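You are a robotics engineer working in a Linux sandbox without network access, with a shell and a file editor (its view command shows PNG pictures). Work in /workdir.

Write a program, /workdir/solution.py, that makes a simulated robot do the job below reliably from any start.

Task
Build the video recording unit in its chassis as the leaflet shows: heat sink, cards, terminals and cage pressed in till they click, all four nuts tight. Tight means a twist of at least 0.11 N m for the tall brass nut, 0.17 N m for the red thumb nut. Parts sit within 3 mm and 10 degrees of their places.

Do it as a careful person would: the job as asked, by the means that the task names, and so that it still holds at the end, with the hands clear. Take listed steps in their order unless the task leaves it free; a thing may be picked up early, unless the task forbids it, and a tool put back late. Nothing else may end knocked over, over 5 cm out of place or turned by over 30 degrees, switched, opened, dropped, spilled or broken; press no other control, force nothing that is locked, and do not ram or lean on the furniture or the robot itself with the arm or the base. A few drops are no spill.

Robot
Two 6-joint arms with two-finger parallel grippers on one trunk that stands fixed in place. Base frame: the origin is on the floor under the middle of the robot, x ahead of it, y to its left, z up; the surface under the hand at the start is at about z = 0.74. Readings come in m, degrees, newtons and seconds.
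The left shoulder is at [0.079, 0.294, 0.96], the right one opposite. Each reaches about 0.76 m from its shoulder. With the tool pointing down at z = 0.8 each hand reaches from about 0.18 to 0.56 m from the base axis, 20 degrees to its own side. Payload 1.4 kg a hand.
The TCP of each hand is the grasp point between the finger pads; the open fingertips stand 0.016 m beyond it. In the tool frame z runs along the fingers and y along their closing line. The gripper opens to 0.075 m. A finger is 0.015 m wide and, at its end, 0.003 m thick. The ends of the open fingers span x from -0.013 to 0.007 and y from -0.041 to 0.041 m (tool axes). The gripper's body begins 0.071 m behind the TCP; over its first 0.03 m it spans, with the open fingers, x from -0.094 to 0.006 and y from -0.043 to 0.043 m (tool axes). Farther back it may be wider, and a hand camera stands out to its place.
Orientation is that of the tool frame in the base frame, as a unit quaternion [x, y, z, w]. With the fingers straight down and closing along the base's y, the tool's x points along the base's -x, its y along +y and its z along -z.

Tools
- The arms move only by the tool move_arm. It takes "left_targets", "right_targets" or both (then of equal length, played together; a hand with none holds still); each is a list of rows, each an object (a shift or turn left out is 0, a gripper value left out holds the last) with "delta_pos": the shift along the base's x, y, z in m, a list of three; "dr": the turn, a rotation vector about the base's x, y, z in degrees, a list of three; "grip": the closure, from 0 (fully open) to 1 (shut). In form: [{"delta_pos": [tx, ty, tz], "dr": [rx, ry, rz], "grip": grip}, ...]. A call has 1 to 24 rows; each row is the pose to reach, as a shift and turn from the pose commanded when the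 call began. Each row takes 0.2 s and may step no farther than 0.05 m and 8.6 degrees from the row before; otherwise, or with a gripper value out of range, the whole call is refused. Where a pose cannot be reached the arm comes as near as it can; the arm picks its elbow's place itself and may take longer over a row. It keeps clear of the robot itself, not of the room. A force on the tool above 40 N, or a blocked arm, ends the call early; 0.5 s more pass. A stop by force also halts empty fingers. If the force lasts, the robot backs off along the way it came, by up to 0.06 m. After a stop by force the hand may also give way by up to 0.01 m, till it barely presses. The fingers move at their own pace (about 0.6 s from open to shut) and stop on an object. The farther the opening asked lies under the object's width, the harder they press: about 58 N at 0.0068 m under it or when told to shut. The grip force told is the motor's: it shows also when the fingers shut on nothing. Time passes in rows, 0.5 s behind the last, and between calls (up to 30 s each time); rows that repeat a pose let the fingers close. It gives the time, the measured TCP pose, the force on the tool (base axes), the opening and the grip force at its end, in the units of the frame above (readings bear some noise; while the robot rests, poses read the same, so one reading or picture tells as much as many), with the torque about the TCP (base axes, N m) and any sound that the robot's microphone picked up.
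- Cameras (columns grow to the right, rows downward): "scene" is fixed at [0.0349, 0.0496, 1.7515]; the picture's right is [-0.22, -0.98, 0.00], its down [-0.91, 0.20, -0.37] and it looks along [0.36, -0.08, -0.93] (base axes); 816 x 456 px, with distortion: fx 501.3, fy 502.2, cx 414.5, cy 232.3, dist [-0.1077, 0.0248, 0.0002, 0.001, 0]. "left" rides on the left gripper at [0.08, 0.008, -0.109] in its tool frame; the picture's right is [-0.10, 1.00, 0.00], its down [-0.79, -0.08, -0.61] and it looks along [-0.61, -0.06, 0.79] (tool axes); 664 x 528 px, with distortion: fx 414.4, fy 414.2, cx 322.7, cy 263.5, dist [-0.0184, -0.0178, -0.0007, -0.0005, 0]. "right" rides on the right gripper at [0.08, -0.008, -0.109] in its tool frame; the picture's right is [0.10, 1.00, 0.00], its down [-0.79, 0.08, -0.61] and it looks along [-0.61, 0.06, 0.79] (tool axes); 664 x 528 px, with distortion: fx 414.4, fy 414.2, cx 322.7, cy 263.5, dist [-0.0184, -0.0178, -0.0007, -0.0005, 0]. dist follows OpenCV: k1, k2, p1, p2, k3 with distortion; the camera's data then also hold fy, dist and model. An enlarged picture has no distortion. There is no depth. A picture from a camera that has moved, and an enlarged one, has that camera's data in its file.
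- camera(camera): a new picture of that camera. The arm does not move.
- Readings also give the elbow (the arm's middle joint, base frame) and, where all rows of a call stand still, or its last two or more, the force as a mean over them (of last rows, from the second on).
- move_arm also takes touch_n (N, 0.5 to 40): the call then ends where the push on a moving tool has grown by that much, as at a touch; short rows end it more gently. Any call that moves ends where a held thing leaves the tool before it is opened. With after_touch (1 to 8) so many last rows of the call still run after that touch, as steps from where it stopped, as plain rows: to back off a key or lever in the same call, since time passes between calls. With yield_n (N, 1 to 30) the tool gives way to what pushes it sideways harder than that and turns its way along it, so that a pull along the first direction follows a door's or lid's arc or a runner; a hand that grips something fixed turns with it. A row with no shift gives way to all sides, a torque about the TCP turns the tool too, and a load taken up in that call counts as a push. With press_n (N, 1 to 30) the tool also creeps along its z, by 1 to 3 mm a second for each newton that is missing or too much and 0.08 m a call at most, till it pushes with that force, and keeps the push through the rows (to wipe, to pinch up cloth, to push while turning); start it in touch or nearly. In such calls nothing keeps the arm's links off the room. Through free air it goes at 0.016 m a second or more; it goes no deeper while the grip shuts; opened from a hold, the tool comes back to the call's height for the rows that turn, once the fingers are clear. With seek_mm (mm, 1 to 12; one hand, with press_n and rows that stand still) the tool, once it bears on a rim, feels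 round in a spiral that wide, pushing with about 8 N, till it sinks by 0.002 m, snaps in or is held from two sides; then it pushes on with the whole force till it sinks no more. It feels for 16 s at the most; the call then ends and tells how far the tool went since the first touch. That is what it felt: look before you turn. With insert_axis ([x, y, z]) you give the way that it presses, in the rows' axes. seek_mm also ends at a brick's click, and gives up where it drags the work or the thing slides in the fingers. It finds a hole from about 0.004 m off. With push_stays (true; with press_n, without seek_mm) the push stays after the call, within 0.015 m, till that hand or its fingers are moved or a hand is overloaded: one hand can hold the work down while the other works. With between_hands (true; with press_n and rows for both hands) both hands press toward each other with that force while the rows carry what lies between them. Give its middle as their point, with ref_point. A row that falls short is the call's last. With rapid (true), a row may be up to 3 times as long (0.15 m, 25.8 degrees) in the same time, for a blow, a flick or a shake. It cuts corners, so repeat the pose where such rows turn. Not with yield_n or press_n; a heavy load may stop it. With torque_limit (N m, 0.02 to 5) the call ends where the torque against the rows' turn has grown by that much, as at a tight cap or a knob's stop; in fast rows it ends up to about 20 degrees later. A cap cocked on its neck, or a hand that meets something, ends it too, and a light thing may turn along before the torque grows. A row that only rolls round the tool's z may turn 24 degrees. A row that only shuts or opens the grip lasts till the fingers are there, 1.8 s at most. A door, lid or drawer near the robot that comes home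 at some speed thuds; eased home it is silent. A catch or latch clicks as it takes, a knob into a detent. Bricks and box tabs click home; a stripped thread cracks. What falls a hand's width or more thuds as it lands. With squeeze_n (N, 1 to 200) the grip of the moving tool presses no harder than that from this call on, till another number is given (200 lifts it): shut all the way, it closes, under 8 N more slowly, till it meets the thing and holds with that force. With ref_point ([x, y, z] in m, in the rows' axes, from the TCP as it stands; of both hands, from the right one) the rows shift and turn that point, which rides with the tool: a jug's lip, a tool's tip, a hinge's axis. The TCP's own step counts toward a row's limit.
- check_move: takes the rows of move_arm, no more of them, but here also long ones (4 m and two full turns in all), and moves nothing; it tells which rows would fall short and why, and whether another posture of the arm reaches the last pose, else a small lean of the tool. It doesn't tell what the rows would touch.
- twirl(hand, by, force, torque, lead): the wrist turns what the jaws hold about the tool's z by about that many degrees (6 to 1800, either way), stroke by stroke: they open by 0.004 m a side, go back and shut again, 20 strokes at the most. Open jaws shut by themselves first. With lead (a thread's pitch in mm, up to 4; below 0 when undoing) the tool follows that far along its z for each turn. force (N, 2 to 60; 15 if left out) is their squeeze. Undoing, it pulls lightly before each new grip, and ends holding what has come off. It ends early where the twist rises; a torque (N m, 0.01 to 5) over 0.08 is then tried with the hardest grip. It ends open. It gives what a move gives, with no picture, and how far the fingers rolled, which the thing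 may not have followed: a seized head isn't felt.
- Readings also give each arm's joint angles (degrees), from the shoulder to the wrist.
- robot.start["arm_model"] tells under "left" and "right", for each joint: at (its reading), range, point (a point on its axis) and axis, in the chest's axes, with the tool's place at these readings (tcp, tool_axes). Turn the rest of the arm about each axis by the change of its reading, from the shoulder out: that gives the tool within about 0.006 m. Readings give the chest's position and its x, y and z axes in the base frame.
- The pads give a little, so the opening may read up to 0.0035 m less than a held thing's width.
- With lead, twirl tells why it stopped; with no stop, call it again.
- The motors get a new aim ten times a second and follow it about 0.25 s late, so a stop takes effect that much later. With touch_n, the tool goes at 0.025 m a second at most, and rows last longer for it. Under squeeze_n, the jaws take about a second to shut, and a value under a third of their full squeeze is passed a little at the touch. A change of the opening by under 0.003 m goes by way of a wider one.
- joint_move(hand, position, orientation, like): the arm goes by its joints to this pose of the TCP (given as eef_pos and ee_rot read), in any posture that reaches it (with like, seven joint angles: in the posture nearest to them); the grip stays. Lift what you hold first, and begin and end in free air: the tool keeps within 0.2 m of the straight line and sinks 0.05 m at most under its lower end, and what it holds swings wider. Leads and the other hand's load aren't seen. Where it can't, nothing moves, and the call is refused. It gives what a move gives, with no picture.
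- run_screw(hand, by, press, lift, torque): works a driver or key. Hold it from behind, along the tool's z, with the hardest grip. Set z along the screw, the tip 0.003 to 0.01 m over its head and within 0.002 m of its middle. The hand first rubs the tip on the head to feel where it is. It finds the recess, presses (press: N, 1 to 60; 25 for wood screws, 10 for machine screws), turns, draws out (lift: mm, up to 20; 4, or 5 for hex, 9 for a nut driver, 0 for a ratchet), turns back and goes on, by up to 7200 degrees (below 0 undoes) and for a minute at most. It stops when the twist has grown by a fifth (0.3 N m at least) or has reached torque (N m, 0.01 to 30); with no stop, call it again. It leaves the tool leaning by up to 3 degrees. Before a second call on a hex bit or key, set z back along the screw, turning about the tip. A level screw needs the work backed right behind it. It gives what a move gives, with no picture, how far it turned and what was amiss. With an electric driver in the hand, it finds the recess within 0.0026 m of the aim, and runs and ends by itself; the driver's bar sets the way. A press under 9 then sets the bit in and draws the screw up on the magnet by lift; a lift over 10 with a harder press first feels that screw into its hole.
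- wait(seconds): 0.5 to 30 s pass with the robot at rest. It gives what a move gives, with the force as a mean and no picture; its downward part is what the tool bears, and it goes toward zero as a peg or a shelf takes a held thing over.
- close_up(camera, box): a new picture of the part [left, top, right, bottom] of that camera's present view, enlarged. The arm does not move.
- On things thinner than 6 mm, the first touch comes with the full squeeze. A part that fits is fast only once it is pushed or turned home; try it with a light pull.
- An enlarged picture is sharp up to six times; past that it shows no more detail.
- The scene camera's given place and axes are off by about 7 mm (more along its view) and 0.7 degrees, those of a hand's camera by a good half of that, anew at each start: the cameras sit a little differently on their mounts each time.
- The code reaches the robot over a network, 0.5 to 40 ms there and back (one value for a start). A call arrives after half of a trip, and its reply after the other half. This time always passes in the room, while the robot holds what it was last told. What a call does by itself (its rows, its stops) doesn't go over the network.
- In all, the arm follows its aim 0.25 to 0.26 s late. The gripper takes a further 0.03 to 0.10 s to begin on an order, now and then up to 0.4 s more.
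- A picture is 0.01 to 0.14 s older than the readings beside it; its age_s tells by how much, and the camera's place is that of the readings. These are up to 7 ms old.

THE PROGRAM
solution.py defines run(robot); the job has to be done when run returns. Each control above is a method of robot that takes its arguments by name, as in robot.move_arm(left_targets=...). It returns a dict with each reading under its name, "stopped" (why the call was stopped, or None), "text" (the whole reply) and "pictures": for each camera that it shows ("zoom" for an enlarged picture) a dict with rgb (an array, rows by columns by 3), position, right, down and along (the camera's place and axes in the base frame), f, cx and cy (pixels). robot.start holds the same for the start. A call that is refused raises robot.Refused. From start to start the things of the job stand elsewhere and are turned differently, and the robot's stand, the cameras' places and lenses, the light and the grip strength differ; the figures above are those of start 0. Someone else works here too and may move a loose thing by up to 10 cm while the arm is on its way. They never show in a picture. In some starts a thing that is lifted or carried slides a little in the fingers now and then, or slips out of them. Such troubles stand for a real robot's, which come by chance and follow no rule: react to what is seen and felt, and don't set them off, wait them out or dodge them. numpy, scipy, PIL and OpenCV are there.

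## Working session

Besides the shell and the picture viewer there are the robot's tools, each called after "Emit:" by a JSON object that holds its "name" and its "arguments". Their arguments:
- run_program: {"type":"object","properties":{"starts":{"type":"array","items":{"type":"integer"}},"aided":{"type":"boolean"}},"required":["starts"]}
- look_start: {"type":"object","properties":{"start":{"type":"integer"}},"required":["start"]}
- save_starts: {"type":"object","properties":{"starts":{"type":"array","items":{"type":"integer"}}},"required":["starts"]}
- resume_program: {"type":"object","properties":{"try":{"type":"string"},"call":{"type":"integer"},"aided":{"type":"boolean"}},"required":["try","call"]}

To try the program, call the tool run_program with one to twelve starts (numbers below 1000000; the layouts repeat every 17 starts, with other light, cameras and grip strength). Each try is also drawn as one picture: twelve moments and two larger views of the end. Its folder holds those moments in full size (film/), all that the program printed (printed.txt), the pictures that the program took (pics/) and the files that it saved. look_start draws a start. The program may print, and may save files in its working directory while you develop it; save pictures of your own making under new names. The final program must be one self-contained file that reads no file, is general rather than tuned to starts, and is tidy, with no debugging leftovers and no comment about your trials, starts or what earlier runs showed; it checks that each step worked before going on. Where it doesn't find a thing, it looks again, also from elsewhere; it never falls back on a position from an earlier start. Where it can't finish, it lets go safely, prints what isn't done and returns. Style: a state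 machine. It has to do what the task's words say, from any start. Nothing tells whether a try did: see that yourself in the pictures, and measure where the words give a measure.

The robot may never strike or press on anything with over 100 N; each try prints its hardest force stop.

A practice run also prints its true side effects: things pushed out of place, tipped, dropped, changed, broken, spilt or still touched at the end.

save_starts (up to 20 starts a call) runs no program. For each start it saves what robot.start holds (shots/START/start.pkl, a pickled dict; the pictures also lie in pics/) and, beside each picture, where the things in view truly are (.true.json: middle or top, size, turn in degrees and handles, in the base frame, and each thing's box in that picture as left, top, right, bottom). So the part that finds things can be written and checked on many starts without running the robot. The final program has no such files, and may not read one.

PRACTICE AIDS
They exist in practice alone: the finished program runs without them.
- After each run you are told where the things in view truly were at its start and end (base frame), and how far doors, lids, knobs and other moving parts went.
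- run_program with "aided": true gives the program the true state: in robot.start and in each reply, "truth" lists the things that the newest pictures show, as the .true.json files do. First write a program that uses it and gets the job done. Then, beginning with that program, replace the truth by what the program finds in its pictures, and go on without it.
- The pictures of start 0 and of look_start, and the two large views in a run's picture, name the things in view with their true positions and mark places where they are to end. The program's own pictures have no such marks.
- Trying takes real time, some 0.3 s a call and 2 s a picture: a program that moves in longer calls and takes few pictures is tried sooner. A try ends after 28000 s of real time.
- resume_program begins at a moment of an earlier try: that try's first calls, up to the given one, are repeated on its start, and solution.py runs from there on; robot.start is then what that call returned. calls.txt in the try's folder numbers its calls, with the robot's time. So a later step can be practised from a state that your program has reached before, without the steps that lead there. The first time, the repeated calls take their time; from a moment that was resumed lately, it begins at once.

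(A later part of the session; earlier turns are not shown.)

```bash
cd /workdir && cat src/c_vision.py src/d_kinematics.py src/e_world.py
```

```text
# ------------------------------------------------------------------------------------------------------ vision

EDGE_CONTRAST = 0.02
DIRECTIONS = 8
HAND_SIZE, HAND_FOCUS, HAND_CENTRE = np.array([664, 528]), 414.4, np.array([322.7, 263.5])


# Each colour is a mixture: weight, then mean and spread of red less green, blue less green and brightness.
# All are logarithms, taken relative to the mat as the same camera shows it.
PALETTE = {
    "mat": [(1, 0, 0, -.02, .04, .03, .2)],
    "table": [(1, .56, -.03, .06, .04, .05, .22)],
    "wood": [(.25, .35, -.13, -.64, .14, .09, .44), (.75, .54, -.08, -.02, .04, .05, .32)],
    "green": [(.41, -.08, -.31, -.85, .14, .06, .34), (.59, -.03, -.21, 0, .06, .07, .24)],
    "pcb": [(.19, .08, .03, -.29, .13, .09, .45), (.81, -.31, -.2, -.54, .12, .06, .25)],
    "brass": [(.17, .76, -1.04, -.95, .07, .25, .29), (.44, .62, -.78, -.46, .04, .1, .34),
              (.07, .47, -.53, .46, .07, .11, .21), (.32, .25, -.89, -.96, .09, .19, .25)],
    "yellow": [(.79, .53, -.72, .14, .03, .2, .28), (.21, .67, -.86, -.86, .11, .18, .36)],
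    "red": [(.29, .99, .21, .08, .2, .03, .24), (.26, 1.13, -.05, -.93, .24, .07, .34), (.45, 1.43, .13, -.33, .1, .05, .23)],
    "teal": [(.3, -.33, .11, -1.08, .09, .06, .29), (.39, -.57, .26, -1.24, .12, .05, .33), (.31, -.21, .26, -.22, .17, .03, .28)],
    "blue": [(1, 0, .63, -.47, .13, .14, .38)],
    "steel": [(.16, .52, -.07, -.39, .06, .08, .31), (.62, .35, .2, -.13, .04, .05, .57), (.22, .14, .03, -.34, .15, .05, .3)],
    "black": [(.4, .29, .08, -1.09, .15, .09, .48), (.6, .37, .24, -.57, .03, .04, .31)],
    "white": [(1, .34, .15, .08, .06, .06, .44)],
    "label": [(.73, .31, .08, -.27, .1, .07, .29), (.13, .53, .13, -.55, .1, .21, .34), (.14, 1, .69, -.92, .1, .09, .23)]}
COLOURS = list(PALETTE)
TINT_LOW, TINT_STEP, TINT_BINS = np.float32([-1, -1.8, -2.2]), np.float32([0.04, 0.04, 0.25]), (75, 80, 14)
COLOUR_WEIGHT = 0.1


def shades(rgb):
    return np.log(np.asarray(rgb, np.float32) + 10)


@functools.cache
def odds_table():
    """For each tint and each colour: how much likelier the tint is for that colour than for the ground (-1 to 1)."""
    tints = TINT_LOW + TINT_STEP * (np.indices(TINT_BINS).reshape(3, -1).T + 0.5)
    chances = []
    for parts in map(np.array, PALETTE.values()):
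        spread = np.hypot(parts[:, 4:], (0.03, 0.03, 0.1))
        far = (((tints[:, None] - parts[:, 1:4]) / spread) ** 2).sum(2)
        chances.append((1 + far / 6) ** -4.5 @ (parts[:, 0] / spread.prod(1)))
    chances = np.array(chances).T + 0.1
    plain = chances[:, :3] @ (0.5, 0.3, 0.1) + 0.1 * chances[:, 3:].mean(1)
    return np.tanh(0.35 * np.log(chances / plain[:, None])).astype(np.float32)


def colour_odds(rgb, white):
    x = shades(rgb) - np.float32(white)
    tints = np.stack([x[..., 0] - x[..., 1], x[..., 2] - x[..., 1], x.mean(-1)], -1)
    bins = np.clip((tints - TINT_LOW) / TINT_STEP, 0, np.subtract(TINT_BINS, 1)).astype(np.int32)
    return odds_table()[np.ravel_multi_index(np.moveaxis(bins, -1, 0), TINT_BINS)]


def edge_strength(J, direction):
    """How clearly each pixel of a structure tensor lies on an edge whose normal has that angle (radians)."""
    across = J @ np.float32([np.cos(direction) ** 2, np.sin(2 * direction), np.sin(direction) ** 2])
    return across / (across + (2 * EDGE_CONTRAST) ** 2) * (across / (J[..., 0] + J[..., 2] + 1e-9)) ** 3


class View:
    """A pinhole picture. T is the pose of its camera in whatever frame the caller works in."""

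    def __init__(self, picture, T=None):
        self.rgb = picture["rgb"]
        self.f, self.centre = picture["f"], np.array([picture["cx"], picture["cy"]])
        if "dist" in picture:
            given, wanted = (np.array([[self.f, 0, self.centre[0]], [0, fy, self.centre[1]], [0, 0, 1]])
                             for fy in (picture["fy"], self.f))
            maps = cv2.initUndistortRectifyMap(given, np.asarray(picture["dist"]), None, wanted,
                                               self.rgb.shape[1::-1], cv2.CV_32FC1)
            self.rgb = cv2.remap(self.rgb, *maps, cv2.INTER_CUBIC, borderMode=cv2.BORDER_REPLICATE)
        self.size = np.array(self.rgb.shape[1::-1])
        self.told = pose(1000 * np.asarray(picture["position"]), Rotation.from_matrix(
            np.array([picture["right"], picture["down"], picture["along"]]).T).as_matrix())
        self.T = self.told if T is None else T
        self._tensors, self._planes = {}, {}

    def pixels(self, points):
        q = apply(inv(self.T), points)
        return self.centre + self.f * q[..., :2] / np.maximum(q[..., 2:], 1.0)

    def inside(self, pixels, margin=3):
        return ((pixels > margin) & (pixels < self.size - 1 - margin)).all(-1)

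    def rays(self, pixels):
        d = (np.asarray(pixels, float) - self.centre) / self.f
        return np.concatenate([d, np.ones_like(d[..., :1])], -1) @ self.T[:3, :3].T

    def on_level(self, pixels, z):
        d = self.rays(pixels)
        return self.T[:3, 3] + d * (z - self.T[2, 3]) / np.minimum(d[..., 2:], -0.05)

    def redrawn(self, R, f, size):
        """The picture as a camera in the same place would show it, with other axes, focal length and size."""
        other = copy.copy(self)
        other.T, other.f, other.size = pose(self.T[:3, 3], R), f, np.array([size, size])
        other.centre, other._tensors, other._planes = (other.size - 1) / 2, {}, {}
        source, target = (np.array([[v.f, 0, v.centre[0]], [0, v.f, v.centre[1]], [0, 0, 1]]) @ v.T[:3, :3].T
                          for v in (self, other))
        other.rgb = cv2.warpPerspective(cv2.GaussianBlur(self.rgb, (0, 0), max(0.4 * self.f / f, 0.3)),
                                        target @ np.linalg.inv(source), (size, size), borderMode=cv2.BORDER_REPLICATE)
        return other

    def smooth(self):
        return cv2.blur(self.rgb, (3, 3))

    def tensor(self, level):
        """The colour structure tensor of the picture, halved so many times."""
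        if level not in self._tensors:
            image = np.log(self.rgb.astype(np.float32) + 25)
            for _ in range(level):
                image = cv2.pyrDown(image)
            image = cv2.GaussianBlur(image, (0, 0), 0.8 if level == 0 else 0.4)
            gx, gy = (cv2.Scharr(image, cv2.CV_32F, *d, scale=1 / 32) for d in ((1, 0), (0, 1)))
            self._tensors[level] = np.dstack([(a * b).mean(2) for a, b in ((gx, gx), (gx, gy), (gy, gy))])
        return self._tensors[level]

    def edge_planes(self, level):
        """For each of some directions, how much more a pixel is an edge with that normal than its surroundings."""
        if level not in self._planes:
            planes = [edge_strength(self.tensor(level), k * np.pi / DIRECTIONS) for k in range(DIRECTIONS)]
            self._planes[level] = np.array([p - 0.5 * cv2.blur(p, (9, 9)) for p in planes])
        return self._planes[level]

    def crossings(self, pixels, normals, reach):
        """Edges met along each normal within reach pixels: their offsets and their strengths (0 to 1)."""
        level = int(np.clip(np.log2(max(reach, 1) / 6), 0, 3))
        scale = 2 ** level
        steps = np.arange(-np.ceil(reach / scale) - 1, np.ceil(reach / scale) + 1.1, 0.7)
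        grid = (pixels[:, None] / scale + steps[:, None] * normals[:, None]).astype(np.float32)
        J = cv2.remap(self.tensor(level), grid[..., 0], grid[..., 1], cv2.INTER_CUBIC)
        nx, ny = normals[:, :1], normals[:, 1:]
        across = np.maximum(J[..., 0] * nx * nx + 2 * J[..., 1] * nx * ny + J[..., 2] * ny * ny, 1e-10)
        share = np.clip(across / (np.abs(J[..., 0] + J[..., 2]) + 1e-9), 0, 1)
        g = np.log(across)
        before, here, after = g[:, :-2], g[:, 1:-1], g[:, 2:]
        strength = (across / (across + EDGE_CONTRAST ** 2) * share ** 4)[:, 1:-1]
        strength = np.where((here > before) & (here >= after), strength, 0)
        offset = steps[1:-1] + 0.35 * np.clip((after - before) / np.maximum(2 * here - before - after, 1e-6), -1, 1)
        best = np.argsort(-strength, axis=1)[:, :5]
        return scale * np.take_along_axis(offset, best, 1), np.take_along_axis(strength, best, 1)


def seen_edges(model, T, view, covers=(), most=600):
    """The model's edge points and tangents (model frame) that show in a view. covers: (model, pose) in front."""
    eye = apply(inv(T), view.T[:3, 3])
    p, t = model.outline(eye)
    sight = (p - eye) / np.linalg.norm(p - eye, axis=1, keepdims=True)
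    keep = view.inside(view.pixels(apply(T, p))) & (np.abs((sight * t).sum(1)) < 0.97)
    keep &= apply(inv(view.T) @ T, p)[:, 2] > 20
    p, t = p[keep], t[keep]
    if len(p) > 3 * most:
        pick = np.random.default_rng(0).permutation(len(p))[:3 * most]
        p, t = p[pick], t[pick]
    for other, where in [(model, T), *covers]:
        if len(p):
            local = inv(where) @ T
            keep = ~other.hides(apply(local, eye), apply(local, p), -0.12 if other is model else other.halo)
            p, t = p[keep], t[keep]
    return p, t


def image_normals(view, points, tangents):
    here = view.pixels(points)
    d = view.pixels(points + 0.1 * tangents) - here
    return here, d[:, ::-1] * (1, -1) / (np.linalg.norm(d, axis=1, keepdims=True) + 1e-12)


def pixel_rates(view, points, normals, about):
    """How far each point moves along its image normal for a shift (mm) and a turn (degrees) about a point."""
    q = apply(inv(view.T), points)
    g = view.f / q[:, 2:] * np.c_[normals, -(normals * q[:, :2]).sum(1) / q[:, 2]] @ view.T[:3, :3].T
    return np.c_[g, np.radians(np.cross(points - about, g))]


def nearest_crossing(offsets, strengths, now, sigma):
    """Soft choice among the edges met: the way still to go, and how much it counts."""
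    w = strengths * np.exp(-0.5 * ((offsets - now[:, None]) / sigma) ** 2)
    total = w.sum(1)
    return (w * offsets).sum(1) / (total + 1e-9) - now, total / (total + 0.3)


def trust(shift, turn):
    """Information matrix of a pose known to so many mm and degrees (numbers or triples)."""
    return np.diag(1 / np.r_[np.broadcast_to(shift, 3), np.broadcast_to(turn, 3)].astype(float) ** 2)


class Fit:
    """A pose, the share of the model's edges found there, their number and the information on the pose:
    in all, and from the pictures alone."""

    def __init__(self, T, score=0.0, count=0, info=None, seen=None):
        self.T, self.score, self.count, self.info, self.seen = T, score, count, info, seen


def fit(model, views, T, prior, blurs=(2.0, 1.0, 0.5, 0.25), covers=(), about=None, anchor=None, most=600):
    """Pulls a model onto the edges in the views, from far (blurs, in mm) to near.

    prior is the information on the pose anchor (T if none), for shifts of and turns about the point about.
    """
    anchor = T if anchor is None else anchor
    local = model.middle if about is None else apply(inv(T), about)
    result = Fit(T, info=prior)
    for blur in blurs:
        groups = []
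        for view in views:
            p, t = seen_edges(model, T, view, covers, most)
            if len(p) > 3:
                world = apply(T, p)
                pixels, normals = image_normals(view, world, t @ T[:3, :3].T)
                sigma = max(blur * view.f / np.median(apply(inv(view.T), world)[:, 2]), 0.7)
                groups.append((view, p, pixels, normals, sigma, view.crossings(pixels, normals, 3 * sigma)))
        if not groups:
            return Fit(T, info=prior)
        for _ in range(5):
            centre = apply(T, local)
            off = np.r_[centre - apply(anchor, local), spin_of(T[:3, :3] @ anchor[:3, :3].T)]
            H, b, found = prior.copy(), -prior @ off, []
            for view, p, pixels, normals, sigma, (offsets, strengths) in groups:
                world = apply(T, p)
                now = ((view.pixels(world) - pixels) * normals).sum(1)
                way, weight = nearest_crossing(offsets, strengths, now, sigma)
                J = pixel_rates(view, world, normals, centre)
                w = weight / (1.5 * sigma) ** 2 * min(1.0, 150 / len(p))
                H += J.T @ (J * w[:, None])
                b += J.T @ (w * way)
                found.append((strengths * np.exp(-0.5 * ((offsets - now[:, None]) / (1.3 * sigma)) ** 2)).max(1))
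            step = 1.3 * np.linalg.solve(H, b)
            T = shifted(turned(T, step[3:], centre), step[:3])
        found = np.concatenate(found)
        result = Fit(T, float(found.mean()), len(found), H, H - prior)
    return result


def slide(model, view, poses, reach, cell, covers=(), most=250):
    """Slides each pose across the picture by up to reach mm, in steps of about cell mm: [(score, pose)], best first."""
    depth = apply(inv(view.T) @ poses[0], model.middle)[2]
    level = int(np.clip(np.round(np.log2(cell * view.f / depth)), 0, 4))
    scale = 2 ** level
    r = int(np.ceil(reach * view.f / depth / scale))
    planes = np.pad(view.edge_planes(level), ((0, 0), (r + 1, r + 1), (r + 1, r + 1)))
    windows = np.lib.stride_tricks.sliding_window_view(planes, (2 * r + 1, 2 * r + 1), (1, 2))
    results = []
    for T in poses:
        p, t = seen_edges(model, T, view, covers, most)
        if len(p) < 12:
            continue
        pixels, normals = image_normals(view, apply(T, p), t @ T[:3, :3].T)
        direction = np.round(np.arctan2(normals[:, 1], normals[:, 0]) / np.pi * DIRECTIONS).astype(int) % DIRECTIONS
        u, v = np.round(pixels / scale).astype(int).T + 1
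        weight = np.bincount(direction)[direction] ** -0.4
        scores = np.tensordot((weight / weight.sum()).astype(np.float32), windows[direction, v, u], 1)
        dv, du = np.unravel_index(scores.argmax(), scores.shape)
        way = view.T[:3, :3] @ [du - r, dv - r, 0] * scale * np.median(apply(inv(view.T) @ T, p)[:, 2]) / view.f
        results.append((float(scores.max()), shifted(T, way)))
    return sorted(results, key=lambda item: -item[0])

# -------------------------------------------------------------------------------------------------- kinematics

SHOULDER, SHOULDER_OUT, UPPER, FORE, WRIST = np.array([60.0, 300.0, 960.0]), 20.0, 264.0, 252.24, 74.0
FLANGE = np.array([-44.0, 0.0, -166.3])
JOINT_LOW = np.array([-115.0, -80.0, 16.0, -69.0, -82.0, -112.0])
JOINT_HIGH = np.array([115.0, 110.0, 145.0, 97.0, 82.0, 112.0])
DOWN = np.diag([-1.0, 1.0, -1.0])
TRUNK_ZONE = (160.0, 854.0)


def chain(side, q):
    """The tool's pose and each joint's point and axis (base frame) for joint angles: waist, shoulder, elbow,
    wrist pitch, wrist yaw and roll."""
    q = np.radians(q)
    out, across = np.array([np.cos(q[0]), np.sin(q[0]), 0]), np.array([-np.sin(q[0]), np.cos(q[0]), 0])
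    lean = np.cumsum(q[1:4])[:, None]
    links = np.sin(lean) * out + np.cos(lean) * Z
    base = SHOULDER * (1, SIDES[side], 1)
    points = np.cumsum([base, SHOULDER_OUT * out, *(links * [[UPPER], [FORE], [WRIST]]), 0 * Z], axis=0)
    hinge = np.cos(lean[2]) * out - np.sin(lean[2]) * Z
    z, sideways = np.cos(q[4]) * links[2] + np.sin(q[4]) * across, np.cos(q[4]) * across - np.sin(q[4]) * links[2]
    R = np.array([np.cos(q[5]) * hinge + np.sin(q[5]) * sideways, np.cos(q[5]) * sideways - np.sin(q[5]) * hinge, z]).T
    return pose(points[4] - R @ FLANGE, R), points, np.array([Z, across, across, across, -hinge, z])


def forward(side, q):
    """The rotations and places (base frame) of the tool for a stack of joint angles."""
    lean = np.cumsum(q[:, 1:4], 1)
    R = Rotation.from_euler("ZY", np.c_[q[:, 0], lean[:, 2]], degrees=True)
    R = (R * Rotation.from_euler("XZ", q[:, 4:] * (-1, 1), degrees=True)).as_matrix()
    out, up = (f(np.radians(lean)) @ (UPPER, FORE, WRIST) for f in (np.sin, np.cos))
    wrist = np.c_[(out + SHOULDER_OUT)[:, None] * np.c_[np.cos(np.radians(q[:, 0])), np.sin(np.radians(q[:, 0]))], up]
    return R, SHOULDER * (1, SIDES[side], 1) + wrist - R @ FLANGE


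def trunk_room(side, q):
    """For a stack of postures: how far the hand stays from the zone that the robot keeps free round its trunk."""
    R, p = forward(side, q)
    room, near = np.full(len(q), 99.0), p[:, 0] < 420
    x, z = (R[near, k] @ hand_outline(side).T + p[near, k, None] for k in (0, 2))
    room[near] = np.maximum(x - TRUNK_ZONE[0], z - TRUNK_ZONE[1]).min(1)
    return room


@functools.cache
def hand_outline(side):
    ridges = [ridge for solid in finger_solids(WIDEST) + body_solids(side) for ridge in solid.ridges()]
    points = np.vstack([*ridges, along(ridges, 15)[0]])
    return points[np.unique(np.floor(points / 14), axis=0, return_index=True)[1]]


def joints(side, T):
    """Joint angles for tool poses (base frame; one or a stack). Out of reach, the elbow's angle is 0."""
    x, z = T[..., :3, 0], T[..., :3, 2]
    w = T[..., :3, 3] + T[..., :3, :3] @ FLANGE - SHOULDER * (1, SIDES[side], 1)
    waist = np.arctan2(w[..., 1], w[..., 0])
    c, s = np.cos(waist), np.sin(waist)
    yaw = np.arcsin(np.clip(c * z[..., 1] - s * z[..., 0], -1, 1))
    lean = np.arctan2(c * z[..., 0] + s * z[..., 1], z[..., 2]) % (2 * np.pi)
    u = np.hypot(w[..., 0], w[..., 1]) - SHOULDER_OUT - WRIST * np.sin(lean)
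    v = w[..., 2] - WRIST * np.cos(lean)
    elbow = np.arccos(np.clip((u * u + v * v - UPPER ** 2 - FORE ** 2) / (2 * UPPER * FORE), -1, 1))
    shoulder = np.arctan2(u, v) - np.arctan2(FORE * np.sin(elbow), UPPER + FORE * np.cos(elbow))
    x_out, x_across = c * x[..., 0] + s * x[..., 1], c * x[..., 1] - s * x[..., 0]
    roll = np.arctan2(np.cos(yaw) * x_across - np.sin(yaw) * (np.sin(lean) * x_out + np.cos(lean) * x[..., 2]),
                      np.cos(lean) * x_out - np.sin(lean) * x[..., 2])
    return np.degrees(np.stack([waist, shoulder, elbow, lean - shoulder - elbow, yaw, roll], -1))


def leeway(q):
    """Degrees by which the joint nearest to its limit stays inside it."""
    return np.minimum(q - JOINT_LOW, JOINT_HIGH - q).min(-1)


def jacobian(side, q, point=None):
    """Shift (mm) of the TCP or another point of the tool, and turn (degrees), for a degree of each joint."""
    T, points, axes = chain(side, q)
    return np.vstack([np.radians(np.cross(axes, (T[:3, 3] if point is None else point) - points)).T, axes.T])

# ------------------------------------------------------------------------------------------------- free space

GRID_LOW, GRID_SIZE = np.array([-620, -700]), np.array([960, 1400])
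RINGS = (0, 1, 2, 3, 5, 8, 12, 18)
HERE = np.eye(4)


def stamp(heights, model, T):
    """Raises a height map (tenths of a mm, one cell for each mm) to the top of a model."""
    for solid in model.solids:
        corners = apply(T, solid.corners)[:, :2] - GRID_LOW
        low, high = (np.clip(np.round(v).astype(int), 0, GRID_SIZE) for v in (corners.min(0), corners.max(0) + 1))
        x, y = np.ogrid[low[0]:high[0], low[1]:high[1]]
        top, bottom = np.full((x.size, y.size), 1e3), -1e3
        for a, b, c, d in solid.planes @ inv(T):
            level = -(a * (x + GRID_LOW[0]) + b * (y + GRID_LOW[1]) + d - 0.3 * np.hypot(a, b))
            if c >= -1e-6:
                top = np.minimum(top, level / max(c, 1e-6))
            else:
                bottom = np.maximum(bottom, level / c)
        window = heights[low[0]:high[0], low[1]:high[1]]
        window[:] = np.maximum(window, np.where(top > bottom, 10 * top, -1e4))


@functools.cache
def bare_heights():
    heights = np.full(GRID_SIZE, 10 * TABLE_Z, np.int16)
    heights[:int(TABLE_FRONT) - GRID_LOW[0] - 15] = -2000
    stamp(heights, KIT, HERE)
    stamp(heights, SURROUNDINGS, HERE)
    return heights


def ground(points):
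    """The height of the mat or the table at these places."""
    x, y = np.asarray(points)[..., 0], np.asarray(points)[..., 1]
    return np.where((x > MAT[0][0]) & (x < MAT[0][1]) & (y > MAT[1][0]) & (y < MAT[1][1]), 0.0, TABLE_Z)


class Relief:
    """The highest thing within each of some distances from every place on the table."""

    def __init__(self, things=()):
        heights = bare_heights().copy()
        for model, T in things:
            stamp(heights, model, T)
        levels = [heights]
        for r in range(1, RINGS[-1] + 1):
            heights = cv2.dilate(heights, cv2.getStructuringElement((cv2.MORPH_CROSS, cv2.MORPH_RECT)[r % 2], (3, 3)))
            if r in RINGS:
                levels.append(heights)
        self.levels = cv2.merge(levels).reshape(-1, len(RINGS))

    @staticmethod
    def cells(points):
        x, y = (np.clip(points[..., k] + (0.5 - GRID_LOW[k]), 0, GRID_SIZE[k] - 1).astype(np.int32) for k in (0, 1))
        return x * GRID_SIZE[1] + y

    def height(self, points, ring=0):
        return self.levels[self.cells(points), ring] / 10

    def clearance(self, points):
        """How far points are from the nearest thing, up to the widest ring; negative under a surface."""
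        over = points[..., 2:].astype(np.float32) - np.float32(0.1) * self.levels.take(self.cells(points), 0)
        nearest = np.minimum(over[..., 0], RINGS[-1])
        for k in range(1, len(RINGS)):
            nearest = np.minimum(nearest, np.maximum(over[..., k], RINGS[k - 1] + 0.5))
        return nearest

    def room(self, poses, shell):
        """The least clearance, beyond their allowances, of a shell's points at each of a stack of poses."""
        result = [np.zeros(0)]
        count = max(60000 // len(shell), 1)
        for k in range(0, len(poses), count):
            T = np.asarray(poses[k:k + count], np.float32)
            points = shell[:, :3] @ T[:, :3, :3].transpose(0, 2, 1) + T[:, None, :3, 3]
            result.append((self.clearance(points) - shell[:, 3]).min(1))
        return np.concatenate(result)

    def shows(self, eye, points):
        """Whether points are in plain sight from the eye."""
        way = eye - points
        probes = points + np.arange(12, 160, 7)[:, None, None] * way
        return (self.height(probes, 2) < probes[..., 2]).all(0)


def surface(solids, spacing):
    """Points spread over the faces of solids."""
    points = []
    for solid in solids:
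        for a, b, c in solid.corners[ConvexHull(solid.corners).simplices]:
            n = int(2 * max(np.linalg.norm(b - a), np.linalg.norm(c - a)) / spacing) + 1
            u, v = np.array([(i, j) for i in range(n + 1) for j in range(n + 1 - i)]).T[..., None] / n
            points.append(a + u * (b - a) + v * (c - a))
    ridges = along([ridge for solid in solids for ridge in solid.ridges()], spacing)[0]
    points = np.vstack([ridges, *points])
    first = np.unique(np.floor(points / spacing), axis=0, return_index=True)[1]
    return np.vstack([solid.corners for solid in solids] + [points[first]])


def shell_of(points, allowance):
    return np.c_[points, np.broadcast_to(allowance, len(points))].astype(np.float32)


@functools.cache
def hand_parts(side, rough):
    """Points on one finger and on the rest of the hand, each with the clearance that it needs at the least."""
    finger, body = finger_solids(0)[len(FINGER) - 1:], body_solids(side)
    if rough:
        points = [np.unique(np.vstack([s.corners for s in solids]), axis=0) for solids in (finger[:4], body[:1] + body[3:])]
        points[0] = np.vstack([points[0], along([r for s in finger[:4] for r in s.ridges() if np.ptp(r[:, 2]) > 1], 9)[0]])
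    else:
        points = [np.vstack([surface(finger[:2], 3), surface(finger[2:], 7)]), surface(body, 9)]
    return [shell_of(p, np.interp(-p[:, 2], (-16, 0, 15, 60, 200), (0, 0.3, 1.5, 3.5, 6))) for p in points]


def hand_shell(side, width, rough=False):
    finger, body = hand_parts(side, rough)
    finger = finger + np.float32([0, width / 2, 0, 0])
    return np.vstack([finger, finger * np.float32([1, -1, 1, 1]), body])
```

```bash
cd /workdir && cat src/f_arm.py src/g_motion.py src/h_sight.py
```

```text
# --------------------------------------------------------------------------------------------------------- arm

STIFFNESS = np.radians([80.0, 80, 80, 10, 10, 10]) * 1000
FRICTION = np.array([0.15, 0.46, 0.27, 0.22, 0.18, 0.22])
SCATTER = np.array([0.12, 0.2, 0.4, 0.35, 0.17, 0.17])
ROW_SHIFT, ROW_TURN, ROWS = 47.0, 8.2, 24

# What is learnt of an arm: joint offsets, how three joints bend, the kit's shift and turn, the tool's shift and turn.
USUAL_BEND = (0.6, 0.0, 0.85)
ERROR_SPREAD = np.array([1, 1.5, 1.5, 3, 3, 4, 0.5, 0.4, 0.5, 15, 15, 8, 0.6, 0.6, 1, 0.7, 0.7, 0.7, 0.3, 0.3, 0.3])
KIT_NEAR = np.array([535.0, 0.0, 750.0])
UNEXPLAINED = np.diag(np.r_[0.7, 0.7, 0.7, 0.18, 0.18, 0.18] ** 2)


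def difference(A, B):
    """The shift of the origin and the turn that lead from pose B to pose A."""
    return np.r_[A[:3, 3] - B[:3, 3], spin_of(A[:3, :3] @ B[:3, :3].T)]


class Trouble(Exception):
    """A step did not go as planned."""


class Calibration:
    """Where the tool truly is in the world for given joint readings, learnt from sightings of the kit."""

    def __init__(self, side, kit):
        self.side, self.sightings = side, []
        self.guess = np.r_[np.zeros(6), USUAL_BEND, kit[:3, 3] - KIT_NEAR, spin_of(kit), np.zeros(6)]
        self.errors, self.spread = self.guess, np.diag(ERROR_SPREAD ** 2)

    @staticmethod
    def frames(errors):
        return pose(KIT_NEAR + errors[9:12], spin(errors[12:15])), pose(errors[15:18], spin(errors[18:21]))

    @staticmethod
    def bend(q, errors):
        lever = np.sin(np.radians(np.cumsum(q[..., 1:4], -1)))
        extra = np.zeros(np.shape(q)) + errors[:6]
        extra[..., 1:4] += errors[6:9] * (lever - (0.5, 0.9, 0.3))
        return extra

    def tool(self, q, errors=None):
        errors = self.errors if errors is None else errors
        kit, tip = self.frames(errors)
        return inv(kit) @ chain(self.side, q + self.bend(q, errors))[0] @ tip

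    def readings(self, T):
        """The joint readings at which the tool is at these world poses."""
        kit, tip = self.frames(self.errors)
        true = joints(self.side, kit @ T @ inv(tip))
        q = true - self.bend(true - self.errors[:6], self.errors)
        q[..., 2] = np.where(true[..., 2] < JOINT_LOW[2] - 4, np.minimum(true[..., 2], q[..., 2]), q[..., 2])
        return q

    def rates(self, q):
        here = self.tool(q)
        return np.array([difference(self.tool(q, self.errors + d), here) for d in 0.1 * np.eye(len(self.errors))]).T / 0.1

    def doubt(self, q):
        """The covariance of the tool's pose."""
        J = self.rates(q)
        return J @ self.spread @ J.T + UNEXPLAINED

    def learn(self, q, T, info):
        """Takes in a sighting of the tool at T. One that disagrees with all the others counts for little."""
        noise = 4 * np.linalg.inv(info + trust(100, 30)) + UNEXPLAINED
        self.sightings = self.sightings[:12] + self.sightings[12:][-45:] + [[q, T, noise, None]]
        for _ in range(4 if len(self.sightings) < 6 else 1):
            for sighting in self.sightings:
                if len(self.sightings) < 6 or sighting[3] is None:
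                    sighting[3] = self.rates(sighting[0])
            misses = np.array([difference(T, self.tool(q)) for q, T, _, _ in self.sightings])
            noises, J = (np.array([sighting[k] for sighting in self.sightings]) for k in (2, 3))
            for again in range(4):
                JW = J.transpose(0, 2, 1) @ np.linalg.inv(noises)
                self.spread = np.linalg.inv(np.diag(ERROR_SPREAD ** -2) + (JW @ J).sum(0))
                step = self.spread @ ((self.guess - self.errors) / ERROR_SPREAD ** 2 + np.einsum("kij,kj->i", JW, misses))
                rest = (misses - J @ step)[..., None]
                odd = (rest * np.linalg.solve(noises - J @ self.spread @ J.transpose(0, 2, 1), rest)).sum((1, 2))
                if len(odd) < 4 or odd.max() < 35:
                    break
                noises[odd.argmax()] *= 30
            self.errors = self.errors + step


class Arm:
    """One arm. aim is the pose last commanded and read the pose last read, both in the base frame."""

    def __init__(self, robot, side, kit):
        self.robot, self.side = robot, side
        self.calibration = Calibration(side, kit)
        self.local = HERE
        self.note(robot.start)
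        self.aim = self.read
        self.told_mount = inv(self.read) @ View(robot.start["pictures"][side]).told
        self.mount = self.told_mount
        self.opening, self.load, self.heard, self.whites = WIDEST, None, "", []

    def note(self, reply):
        def value(name):
            return np.asarray(reply[f"{self.side}_{name}"], float)

        self.read = pose(1000 * value("eef_pos"), Rotation.from_quat(value("ee_rot")).as_matrix())
        self.q, self.width = joints(self.side, self.read), 1000 * float(value("width"))
        self.force, self.moment, self.squeeze = value("force"), value("moment"), float(value("gripper_force"))

    @property
    def T(self):
        """The tool's pose in the world."""
        return self.local @ self.calibration.tool(self.q)

    @property
    def white(self):
        """The shades in which the hand's camera shows the mat."""
        return np.median(self.whites, 0)

    def readings(self, T):
        return self.calibration.readings(inv(self.local) @ T)

    def reach(self, poses):
        """The degrees of leeway at these world poses; negative where the arm cannot go."""
        return leeway(self.readings(poses))

    def shell(self):
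        """The hand with what it holds."""
        hand = hand_shell(self.side, self.width)
        if self.load is None:
            return hand
        return np.vstack([hand, shell_of(apply(self.load.T, self.load.model.skin), 0)])

    def cover(self):
        """What hides things from the hand's camera."""
        T = self.T
        return [(hand_cover(round(self.width * 2) / 2), T)] + ([(self.load.model, T @ self.load.T)] if self.load else [])

    def send(self, aims, openings=None, **options):
        """Plays the aims as rows, each with its opening of the fingers. Tells whether they all ran."""
        openings = np.clip(np.broadcast_to(self.opening if openings is None else openings, len(aims)), 0, WIDEST)
        self.opening = float(openings[-1])
        for k in range(0, len(aims), ROWS):
            steps = [difference(T, self.aim) for T in aims[k:k + ROWS]]
            rows = [{"delta_pos": (s[:3] / 1000).tolist(), "dr": s[3:].tolist(), "grip": float(1 - opening / WIDEST)}
                    for s, opening in zip(steps, openings[k:])]
            reply = self.robot.move_arm(**{self.side + "_targets": rows}, **options)
            self.note(reply)
            self.heard += str(reply.get("heard", ""))
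            trace(self, aims[k:k + ROWS])  #d
            self.aim = aims[k:k + ROWS][-1]
            if reply["stopped"] or "out of reach" in reply["text"]:
                self.aim = self.read
                return False
        return True

    def follow(self, legs):
        """Moves the aim straight in joint space through the postures of each leg, easing in and out of the legs."""
        aims, start = [], joints(self.side, self.aim)
        for leg in legs:
            corners = np.vstack([start, leg])
            fine = np.vstack([corners[:1]] + [np.linspace(a, b, 7)[1:] for a, b in zip(corners, corners[1:])])
            poses = [chain(self.side, q)[0] for q in fine]
            run = np.cumsum([0] + [max(d / ROW_SHIFT, a / ROW_TURN, 1e-6) for d, a in map(gap, poses, poses[1:])])
            size = run[-1] * 1.03
            count = int(np.ceil(size + min(size, 2) / 2))
            speeds = np.minimum(np.minimum(np.arange(count), np.arange(count)[::-1]) / 2 + 0.5, 1)
            marks = run[-1] * np.cumsum(speeds) / speeds.sum()
            aims += [chain(self.side, q)[0] for q in np.array([np.interp(marks, run, column) for column in fine.T]).T]
            start = corners[-1]
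        return self.send(aims + aims[-1:])

    def posture(self, T, force=(0, 0, 0), point=(0, 0, 0), twist=(0, 0, 0)):
        """The joint aims that hold the tool at T while a point of it pushes with a force (N) and twists (N mm)."""
        q = self.readings(T)
        J = jacobian(self.side, q, apply(chain(self.side, q)[0], point))
        return q + (np.degrees(J[:3]).T @ force + J[3:].T @ twist) / STIFFNESS

    def rows(self, postures, lead=1.0):
        """The aims that lead through joint aims, each joint led by that share of its friction."""
        postures, aims = np.array(postures), [self.aim]
        earlier = np.vstack([np.tile(self.q, (4, 1)), postures])[:len(postures)]
        for q in postures + lead * FRICTION * np.tanh((postures - earlier) / SCATTER):
            last, goal = aims[-1], chain(self.side, q)[0]
            count = int(max(np.divide(gap(last, goal), (ROW_SHIFT, ROW_TURN)))) + 1
            aims += [blend(last, goal, (k + 1) / count) for k in range(count)]
        return aims[1:]

    def steer(self, postures, lead=1.0, rest=1):
        """Plays joint aims and then rests for some rows. Tells whether they all ran."""
        aims = self.rows(postures, lead)
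        return self.send(aims + aims[-1:] * rest)

    def glide(self, goals, step=6.0, point=(0, 0, 0), force=(0, 0, 0)):
        """Moves a point of the tool straight from pose to pose, by about step mm a row."""
        postures = []
        for start, goal in zip([self.T, *goals], goals):
            count = int(max(np.divide(gap(start, goal, point), (step, step)))) + 1
            postures += [self.posture(blend(start, goal, (k + 1) / count, point), force, point) for k in range(count)]
        if not self.steer(postures):
            raise Trouble("the arm was stopped")

    def miss(self, T, point=(0, 0, 0)):
        return apply(T, point) - apply(self.T, point)

    def learn_aim(self, T):
        """In free air, what the tool misses of a pose beyond its scatter is owed to the load or to a stop."""
        q = self.readings(T)
        share = 0.95 - 0.85 * np.exp(-np.sum(((q - self.q) / SCATTER) ** 2) / 40)
        miss = share * difference(self.read, chain(self.side, q)[0])
        self.aim = pose(self.aim[:3, 3] + miss[:3], spin(miss[3:]) @ self.aim[:3, :3])

    def settle(self, T, within=(1.5, 1.5, 2.5), tries=3, point=(0, 0, 0)):
        """Glides to a pose in free air, again till it is there."""
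        for _ in range(tries):
            self.glide([T], 8.0, point)
            self.learn_aim(T)
            debug(f"   settle {self.miss(T, point).round(1)} {gap(T, self.T)[1]:.1f}")  #d
            if (np.abs(self.miss(T, point)) < within).all() and gap(T, self.T)[1] < 1.0:
                break

    def open(self, opening):
        self.send([self.aim], opening, squeeze_n=200)

    def close(self, force):
        self.send([self.aim], 0, squeeze_n=force)

    def picture(self, points=None, least=110):
        """A picture of the hand's camera, enlarged to these world points if any are given."""
        if points is None:
            view = View(self.robot.camera(camera=self.side)["pictures"][self.side])
        else:
            q = apply(inv(self.T @ self.mount), points)
            pixels = HAND_CENTRE + HAND_FOCUS * q[:, :2] / np.maximum(q[:, 2:], 1)
            half = HAND_SIZE / 2 * np.clip((np.ptp(pixels, axis=0) / HAND_SIZE).max(), least / HAND_SIZE[0], 1)
            middle = np.clip((pixels.min(0) + pixels.max(0)) / 2, half, HAND_SIZE - half)
            corners = np.r_[middle - half, middle + half].round().astype(int).tolist()
            view = View(self.robot.close_up(camera=self.side, box=corners)["pictures"]["zoom"])
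        view.T = self.T @ self.mount
        return view

# ------------------------------------------------------------------------------------------------------ motion

PARK = np.array([45.0, -5, 95, 75, 0, 0])
TRANSIT_ROOM, LEEWAY, SMALL_PARTS_TOP = 11.0, 2.5, 40.0


def raised(side, q, height):
    """The posture that holds the tool so much higher, or as near to that as the joints allow."""
    if height <= 0:
        return q
    q = joints(side, shifted(chain(side, q)[0], height * Z))
    q = q + max(JOINT_LOW[2] + LEEWAY - q[2], 0) * np.array([0, -0.5, 1, -0.5, 0, 0])
    return np.clip(q, JOINT_LOW + LEEWAY, JOINT_HIGH - LEEWAY)


def passage(arm, relief, shell, a, b, floor):
    """The least room that the hand has on the straight way between two postures, also over a level floor."""
    count = int(np.abs((b - a) * (1, 1, 0.7, 0.5, 0.4, 0.3)).sum() / 1.6) + 2
    poses = np.array([arm.local @ arm.calibration.tool(q) for q in np.linspace(a, b, count)])
    return min(relief.room(poses, shell).min(), (poses[:, 2, :3] @ shell[:, :3].T + poses[:, 2, 3:]).min() - floor)


def route(arm, relief, goal):
    """Postures that lead to the goal: up, across and down, as low as there is room."""
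    shell, ends = arm.shell(), (arm.q, goal)
    poses = np.array([arm.local @ arm.calibration.tool(q) for q in ends])
    tight = np.minimum(relief.room(poses, shell), 2) - 2.5
    floor = SMALL_PARTS_TOP if np.linalg.norm(poses[0, :2, 3] - poses[1, :2, 3]) > 70 else -np.inf
    inner = [np.r_[q[0] * share + PARK[0] * SIDES[arm.side] * (1 - share), PARK[1:4], q[4:] * share]
             for share in (1, 0.6) for q in [(arm.q + goal) / 2]]
    for middle, level in itertools.product([None] + inner, (-np.inf, 50, 75, 100, 125, 150, 175, 210, 250)):
        up, down = ([raised(arm.side, q, h) for h in np.linspace(0, lift, 2 + int(lift // 70))] if lift > 0 else [q]
                    for q, lift in zip(ends, np.maximum(level - poses[:, 2, 3], 0)))
        across = [up[-1], down[-1]] if middle is None else [up[-1], middle, down[-1]]
        legs = [(across, TRANSIT_ROOM, floor), (up, tight[0], -np.inf), (down, tight[1], -np.inf)]
        if all(passage(arm, relief, shell, a, b, low) >= least for leg, least, low in legs for a, b in zip(leg, leg[1:])):
            return [leg for leg in (up[1:], across[1:], down[-2::-1]) if leg]
    raise Trouble("no free way for the arm")


def travel(arm, relief, goal):
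    """Takes the arm to a posture or a world pose."""
    goal = goal if goal.ndim == 1 else arm.readings(goal)
    if np.abs(goal - arm.q).max() > 0.8 and not arm.follow(route(arm, relief, goal)):
        raise Trouble("the arm was stopped on its way")


def vantages(arm, targets, distances, rng, slant=45):
    """Tool poses that the arm can take and from which its camera sees a target just past the fingertips."""
    count = len(targets)
    sight = arm.mount[:3, :3] @ unit([0, -0.22, 1])
    facing = np.degrees(np.arctan2(*(targets[:, :2] + KIT_NEAR[:2] - SHOULDER[:2] * (1, SIDES[arm.side])).T[::-1]))
    R = (Rotation.from_rotvec(np.outer(facing + rng.uniform(-120, 120, count), Z), degrees=True)
         * Rotation.from_rotvec(np.outer(angle(sight, Z) - rng.uniform(0, slant, count), Y), degrees=True)
         * Rotation.from_matrix(DOWN)
         * Rotation.from_rotvec(np.outer(rng.uniform(-50, 50, count), sight), degrees=True)).as_matrix()
    poses = np.tile(HERE, (count, 1, 1))
    poses[:, :3, :3] = R
    poses[:, :3, 3] = targets - R @ arm.mount[:3, 3] - rng.uniform(*distances, (count, 1)) * (R @ sight)
    return poses[arm.reach(poses) > 2 * LEEWAY]


@functools.lru_cache(16)
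def open_sky(side, width):
    """Which directions (every fourth pixel) the hand leaves free for its camera, with a margin."""
    eye = at(80, 8 * SIDES[side], -109)
    R = spin(5.7 * SIDES[side] * Z) @ spin(-37.6 * Y) @ spin(90 * Z)
    pixels = np.stack(np.meshgrid(*(np.arange(2, n, 4) for n in HAND_SIZE)), -1)
    rays = np.dstack([(pixels - HAND_CENTRE) / HAND_FOCUS, np.ones(pixels.shape[:2])]) @ R.T
    return ~hand_cover(width).hides(eye, eye + 300 * rays.reshape(-1, 3), 3.0).reshape(pixels.shape[:2])


def in_picture(arm, poses, points):
    """For each tool pose and each point: whether the hand's camera sees it past the fingers."""
    camera = poses @ arm.told_mount
    q = (points - camera[:, None, :3, 3]) @ camera[:, :3, :3]
    pixels = HAND_CENTRE + HAND_FOCUS * q[..., :2] / np.maximum(q[..., 2:], 1)
    inside = ((pixels > 20) & (pixels < HAND_SIZE - 20)).all(-1)
    u, v = np.moveaxis(np.clip(pixels, 0, HAND_SIZE - 1).astype(int) // 4, -1, 0)
    return inside & open_sky(arm.side, round(arm.width))[v, u]

# ------------------------------------------------------------------------------------------- sightings of the kit

FINGER_BOX = [175, 150, 495, 404]
KIT_FOUND = 0.42


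def find_kit(view):
    """The pose of the mat with the chassis in a picture of the scene camera (base frame)."""
    grid = [pose(KIT_NEAR + (x, y, 0), spin(a * Z)) for x in range(-120, 121, 60) for y in range(-150, 151, 60)
            for a in (-4, 0, 4)]
    starts = [pose(view.on_level(view.pixels(T[:3, 3]), KIT_NEAR[2]), T[:3, :3])
              for _, T in slide(KIT, view, grid, 36, 4, most=500)[:5]]
    return max((fit(KIT, [view], T, trust((20, 20, 8), (0.7, 0.7, 4)), (5, 3, 2)) for T in starts), key=lambda f: f.score)


def measure_mount(arm):
    """Learns how the hand's camera truly sits, from the outline of the fingers at two openings."""
    eye, found = arm.told_mount[:3, 3], None
    for opening in (22, WIDEST):
        arm.open(opening)
        view = View(arm.robot.close_up(camera=arm.side, box=FINGER_BOX)["pictures"]["zoom"], arm.told_mount)
        model = finger_outlines(arm.width)
        model.middle = np.zeros(3)
        if found is None:
            starts = slide(model, view, [pose(d * arm.told_mount[:3, 2]) for d in range(-12, 13, 3)], 14, 0.6)[:4]
            found = max((fit(model, [view], T, trust(5, 0.4), (1.5, 1, 0.6, 0.4, 0.25), about=eye, anchor=HERE)
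                         for _, T in starts), key=lambda f: f.score)
        else:
            found = fit(model, [view], found.T, found.info, (1, 0.6, 0.4, 0.25), about=apply(found.T, eye))
    arm.mount = inv(found.T) @ arm.told_mount
    return found.score


def register(arm, views, covers, model=KIT):
    """Corrects the arm's calibration by the fixed things in pictures taken from one pose. Gives the fit's score."""
    arm.local = HERE
    T = arm.T
    for view in views[::-1]:
        view.T = T @ arm.mount
    eye, sight, covers = view.T[:3, 3], view.T[:3, 2], [*arm.cover(), *covers]
    doubt = arm.calibration.doubt(arm.q)
    prior = np.linalg.inv(6 * doubt)
    turn = np.sqrt(np.trace(doubt[3:, 3:]) / 3)
    shift = np.hypot(np.sqrt(np.trace(doubt[:3, :3]) / 3), 4 * turn)
    best = fit(model, views, HERE, prior, (1.6, 1, 0.6, 0.4), covers, T[:3, 3], most=300) if shift < 3 else Fit(HERE)
    if best.score < KIT_FOUND + 0.08 and (shift > 3 or best.count > 150):
        turns, depths = (step * np.arange(-n, n + 1) for step, n in ((2.5, min(int(1.8 * turn), 6)), (18, int(shift > 7))))
        poses = [shifted(turned(HERE, a * sight, eye), d * sight) for a in turns for d in depths]
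        for _, start in slide(model, view, poses, np.clip(5 * shift, 28, 85), 3, covers, 200)[:4]:
            found = fit(model, views, start, prior / 6, (4, 2.5, 1.5, 1, 0.6, 0.4), covers, T[:3, 3], HERE, 300)
            best = max(best, found, key=lambda f: f.score)
            if best.score > KIT_FOUND + 0.15:
                break
    true = inv(best.T) @ T
    miss = difference(true, T)
    odd = miss @ np.linalg.solve(doubt, miss) > 60
    debug(f"  register {best.score:.2f} n{best.count} shift {shift:.1f} miss {miss.round(1)}", "ODD" * int(odd))  #d
    if best.score < KIT_FOUND + 0.1 * odd or best.count < (250 if odd or shift > 5 else 60):
        return 0.0
    arm.calibration.learn(arm.q, true, best.seen)
    modelled = arm.calibration.tool(arm.q)
    rest = np.linalg.solve(best.seen + np.linalg.inv(UNEXPLAINED), best.seen @ difference(true, modelled))
    arm.local = shifted(turned(HERE, rest[3:], modelled[:3, 3]), rest[:3])
    for view in views:
        view.T = arm.T @ arm.mount
    return best.score


def chassis_vantage(arm, relief, earlier, rng):
    """A tool pose from which the camera sees much of the kit, with a posture unlike the earlier ones."""
    targets = rng.uniform((-70, -40, 0), (0, 70, 0), (900, 3))
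    poses = vantages(arm, targets, (240, 360), rng, 48)[:150]
    poses = poses[relief.room(poses, arm.shell()) > TRANSIT_ROOM]
    q = arm.readings(poses)
    novelty = np.min([np.linalg.norm(q - other, axis=1) for other in earlier] + [np.full(len(q), 45)], 0)
    return poses[np.argmax(in_picture(arm, poses, KIT.edges()[0][::15]).mean(1) * novelty)]
```

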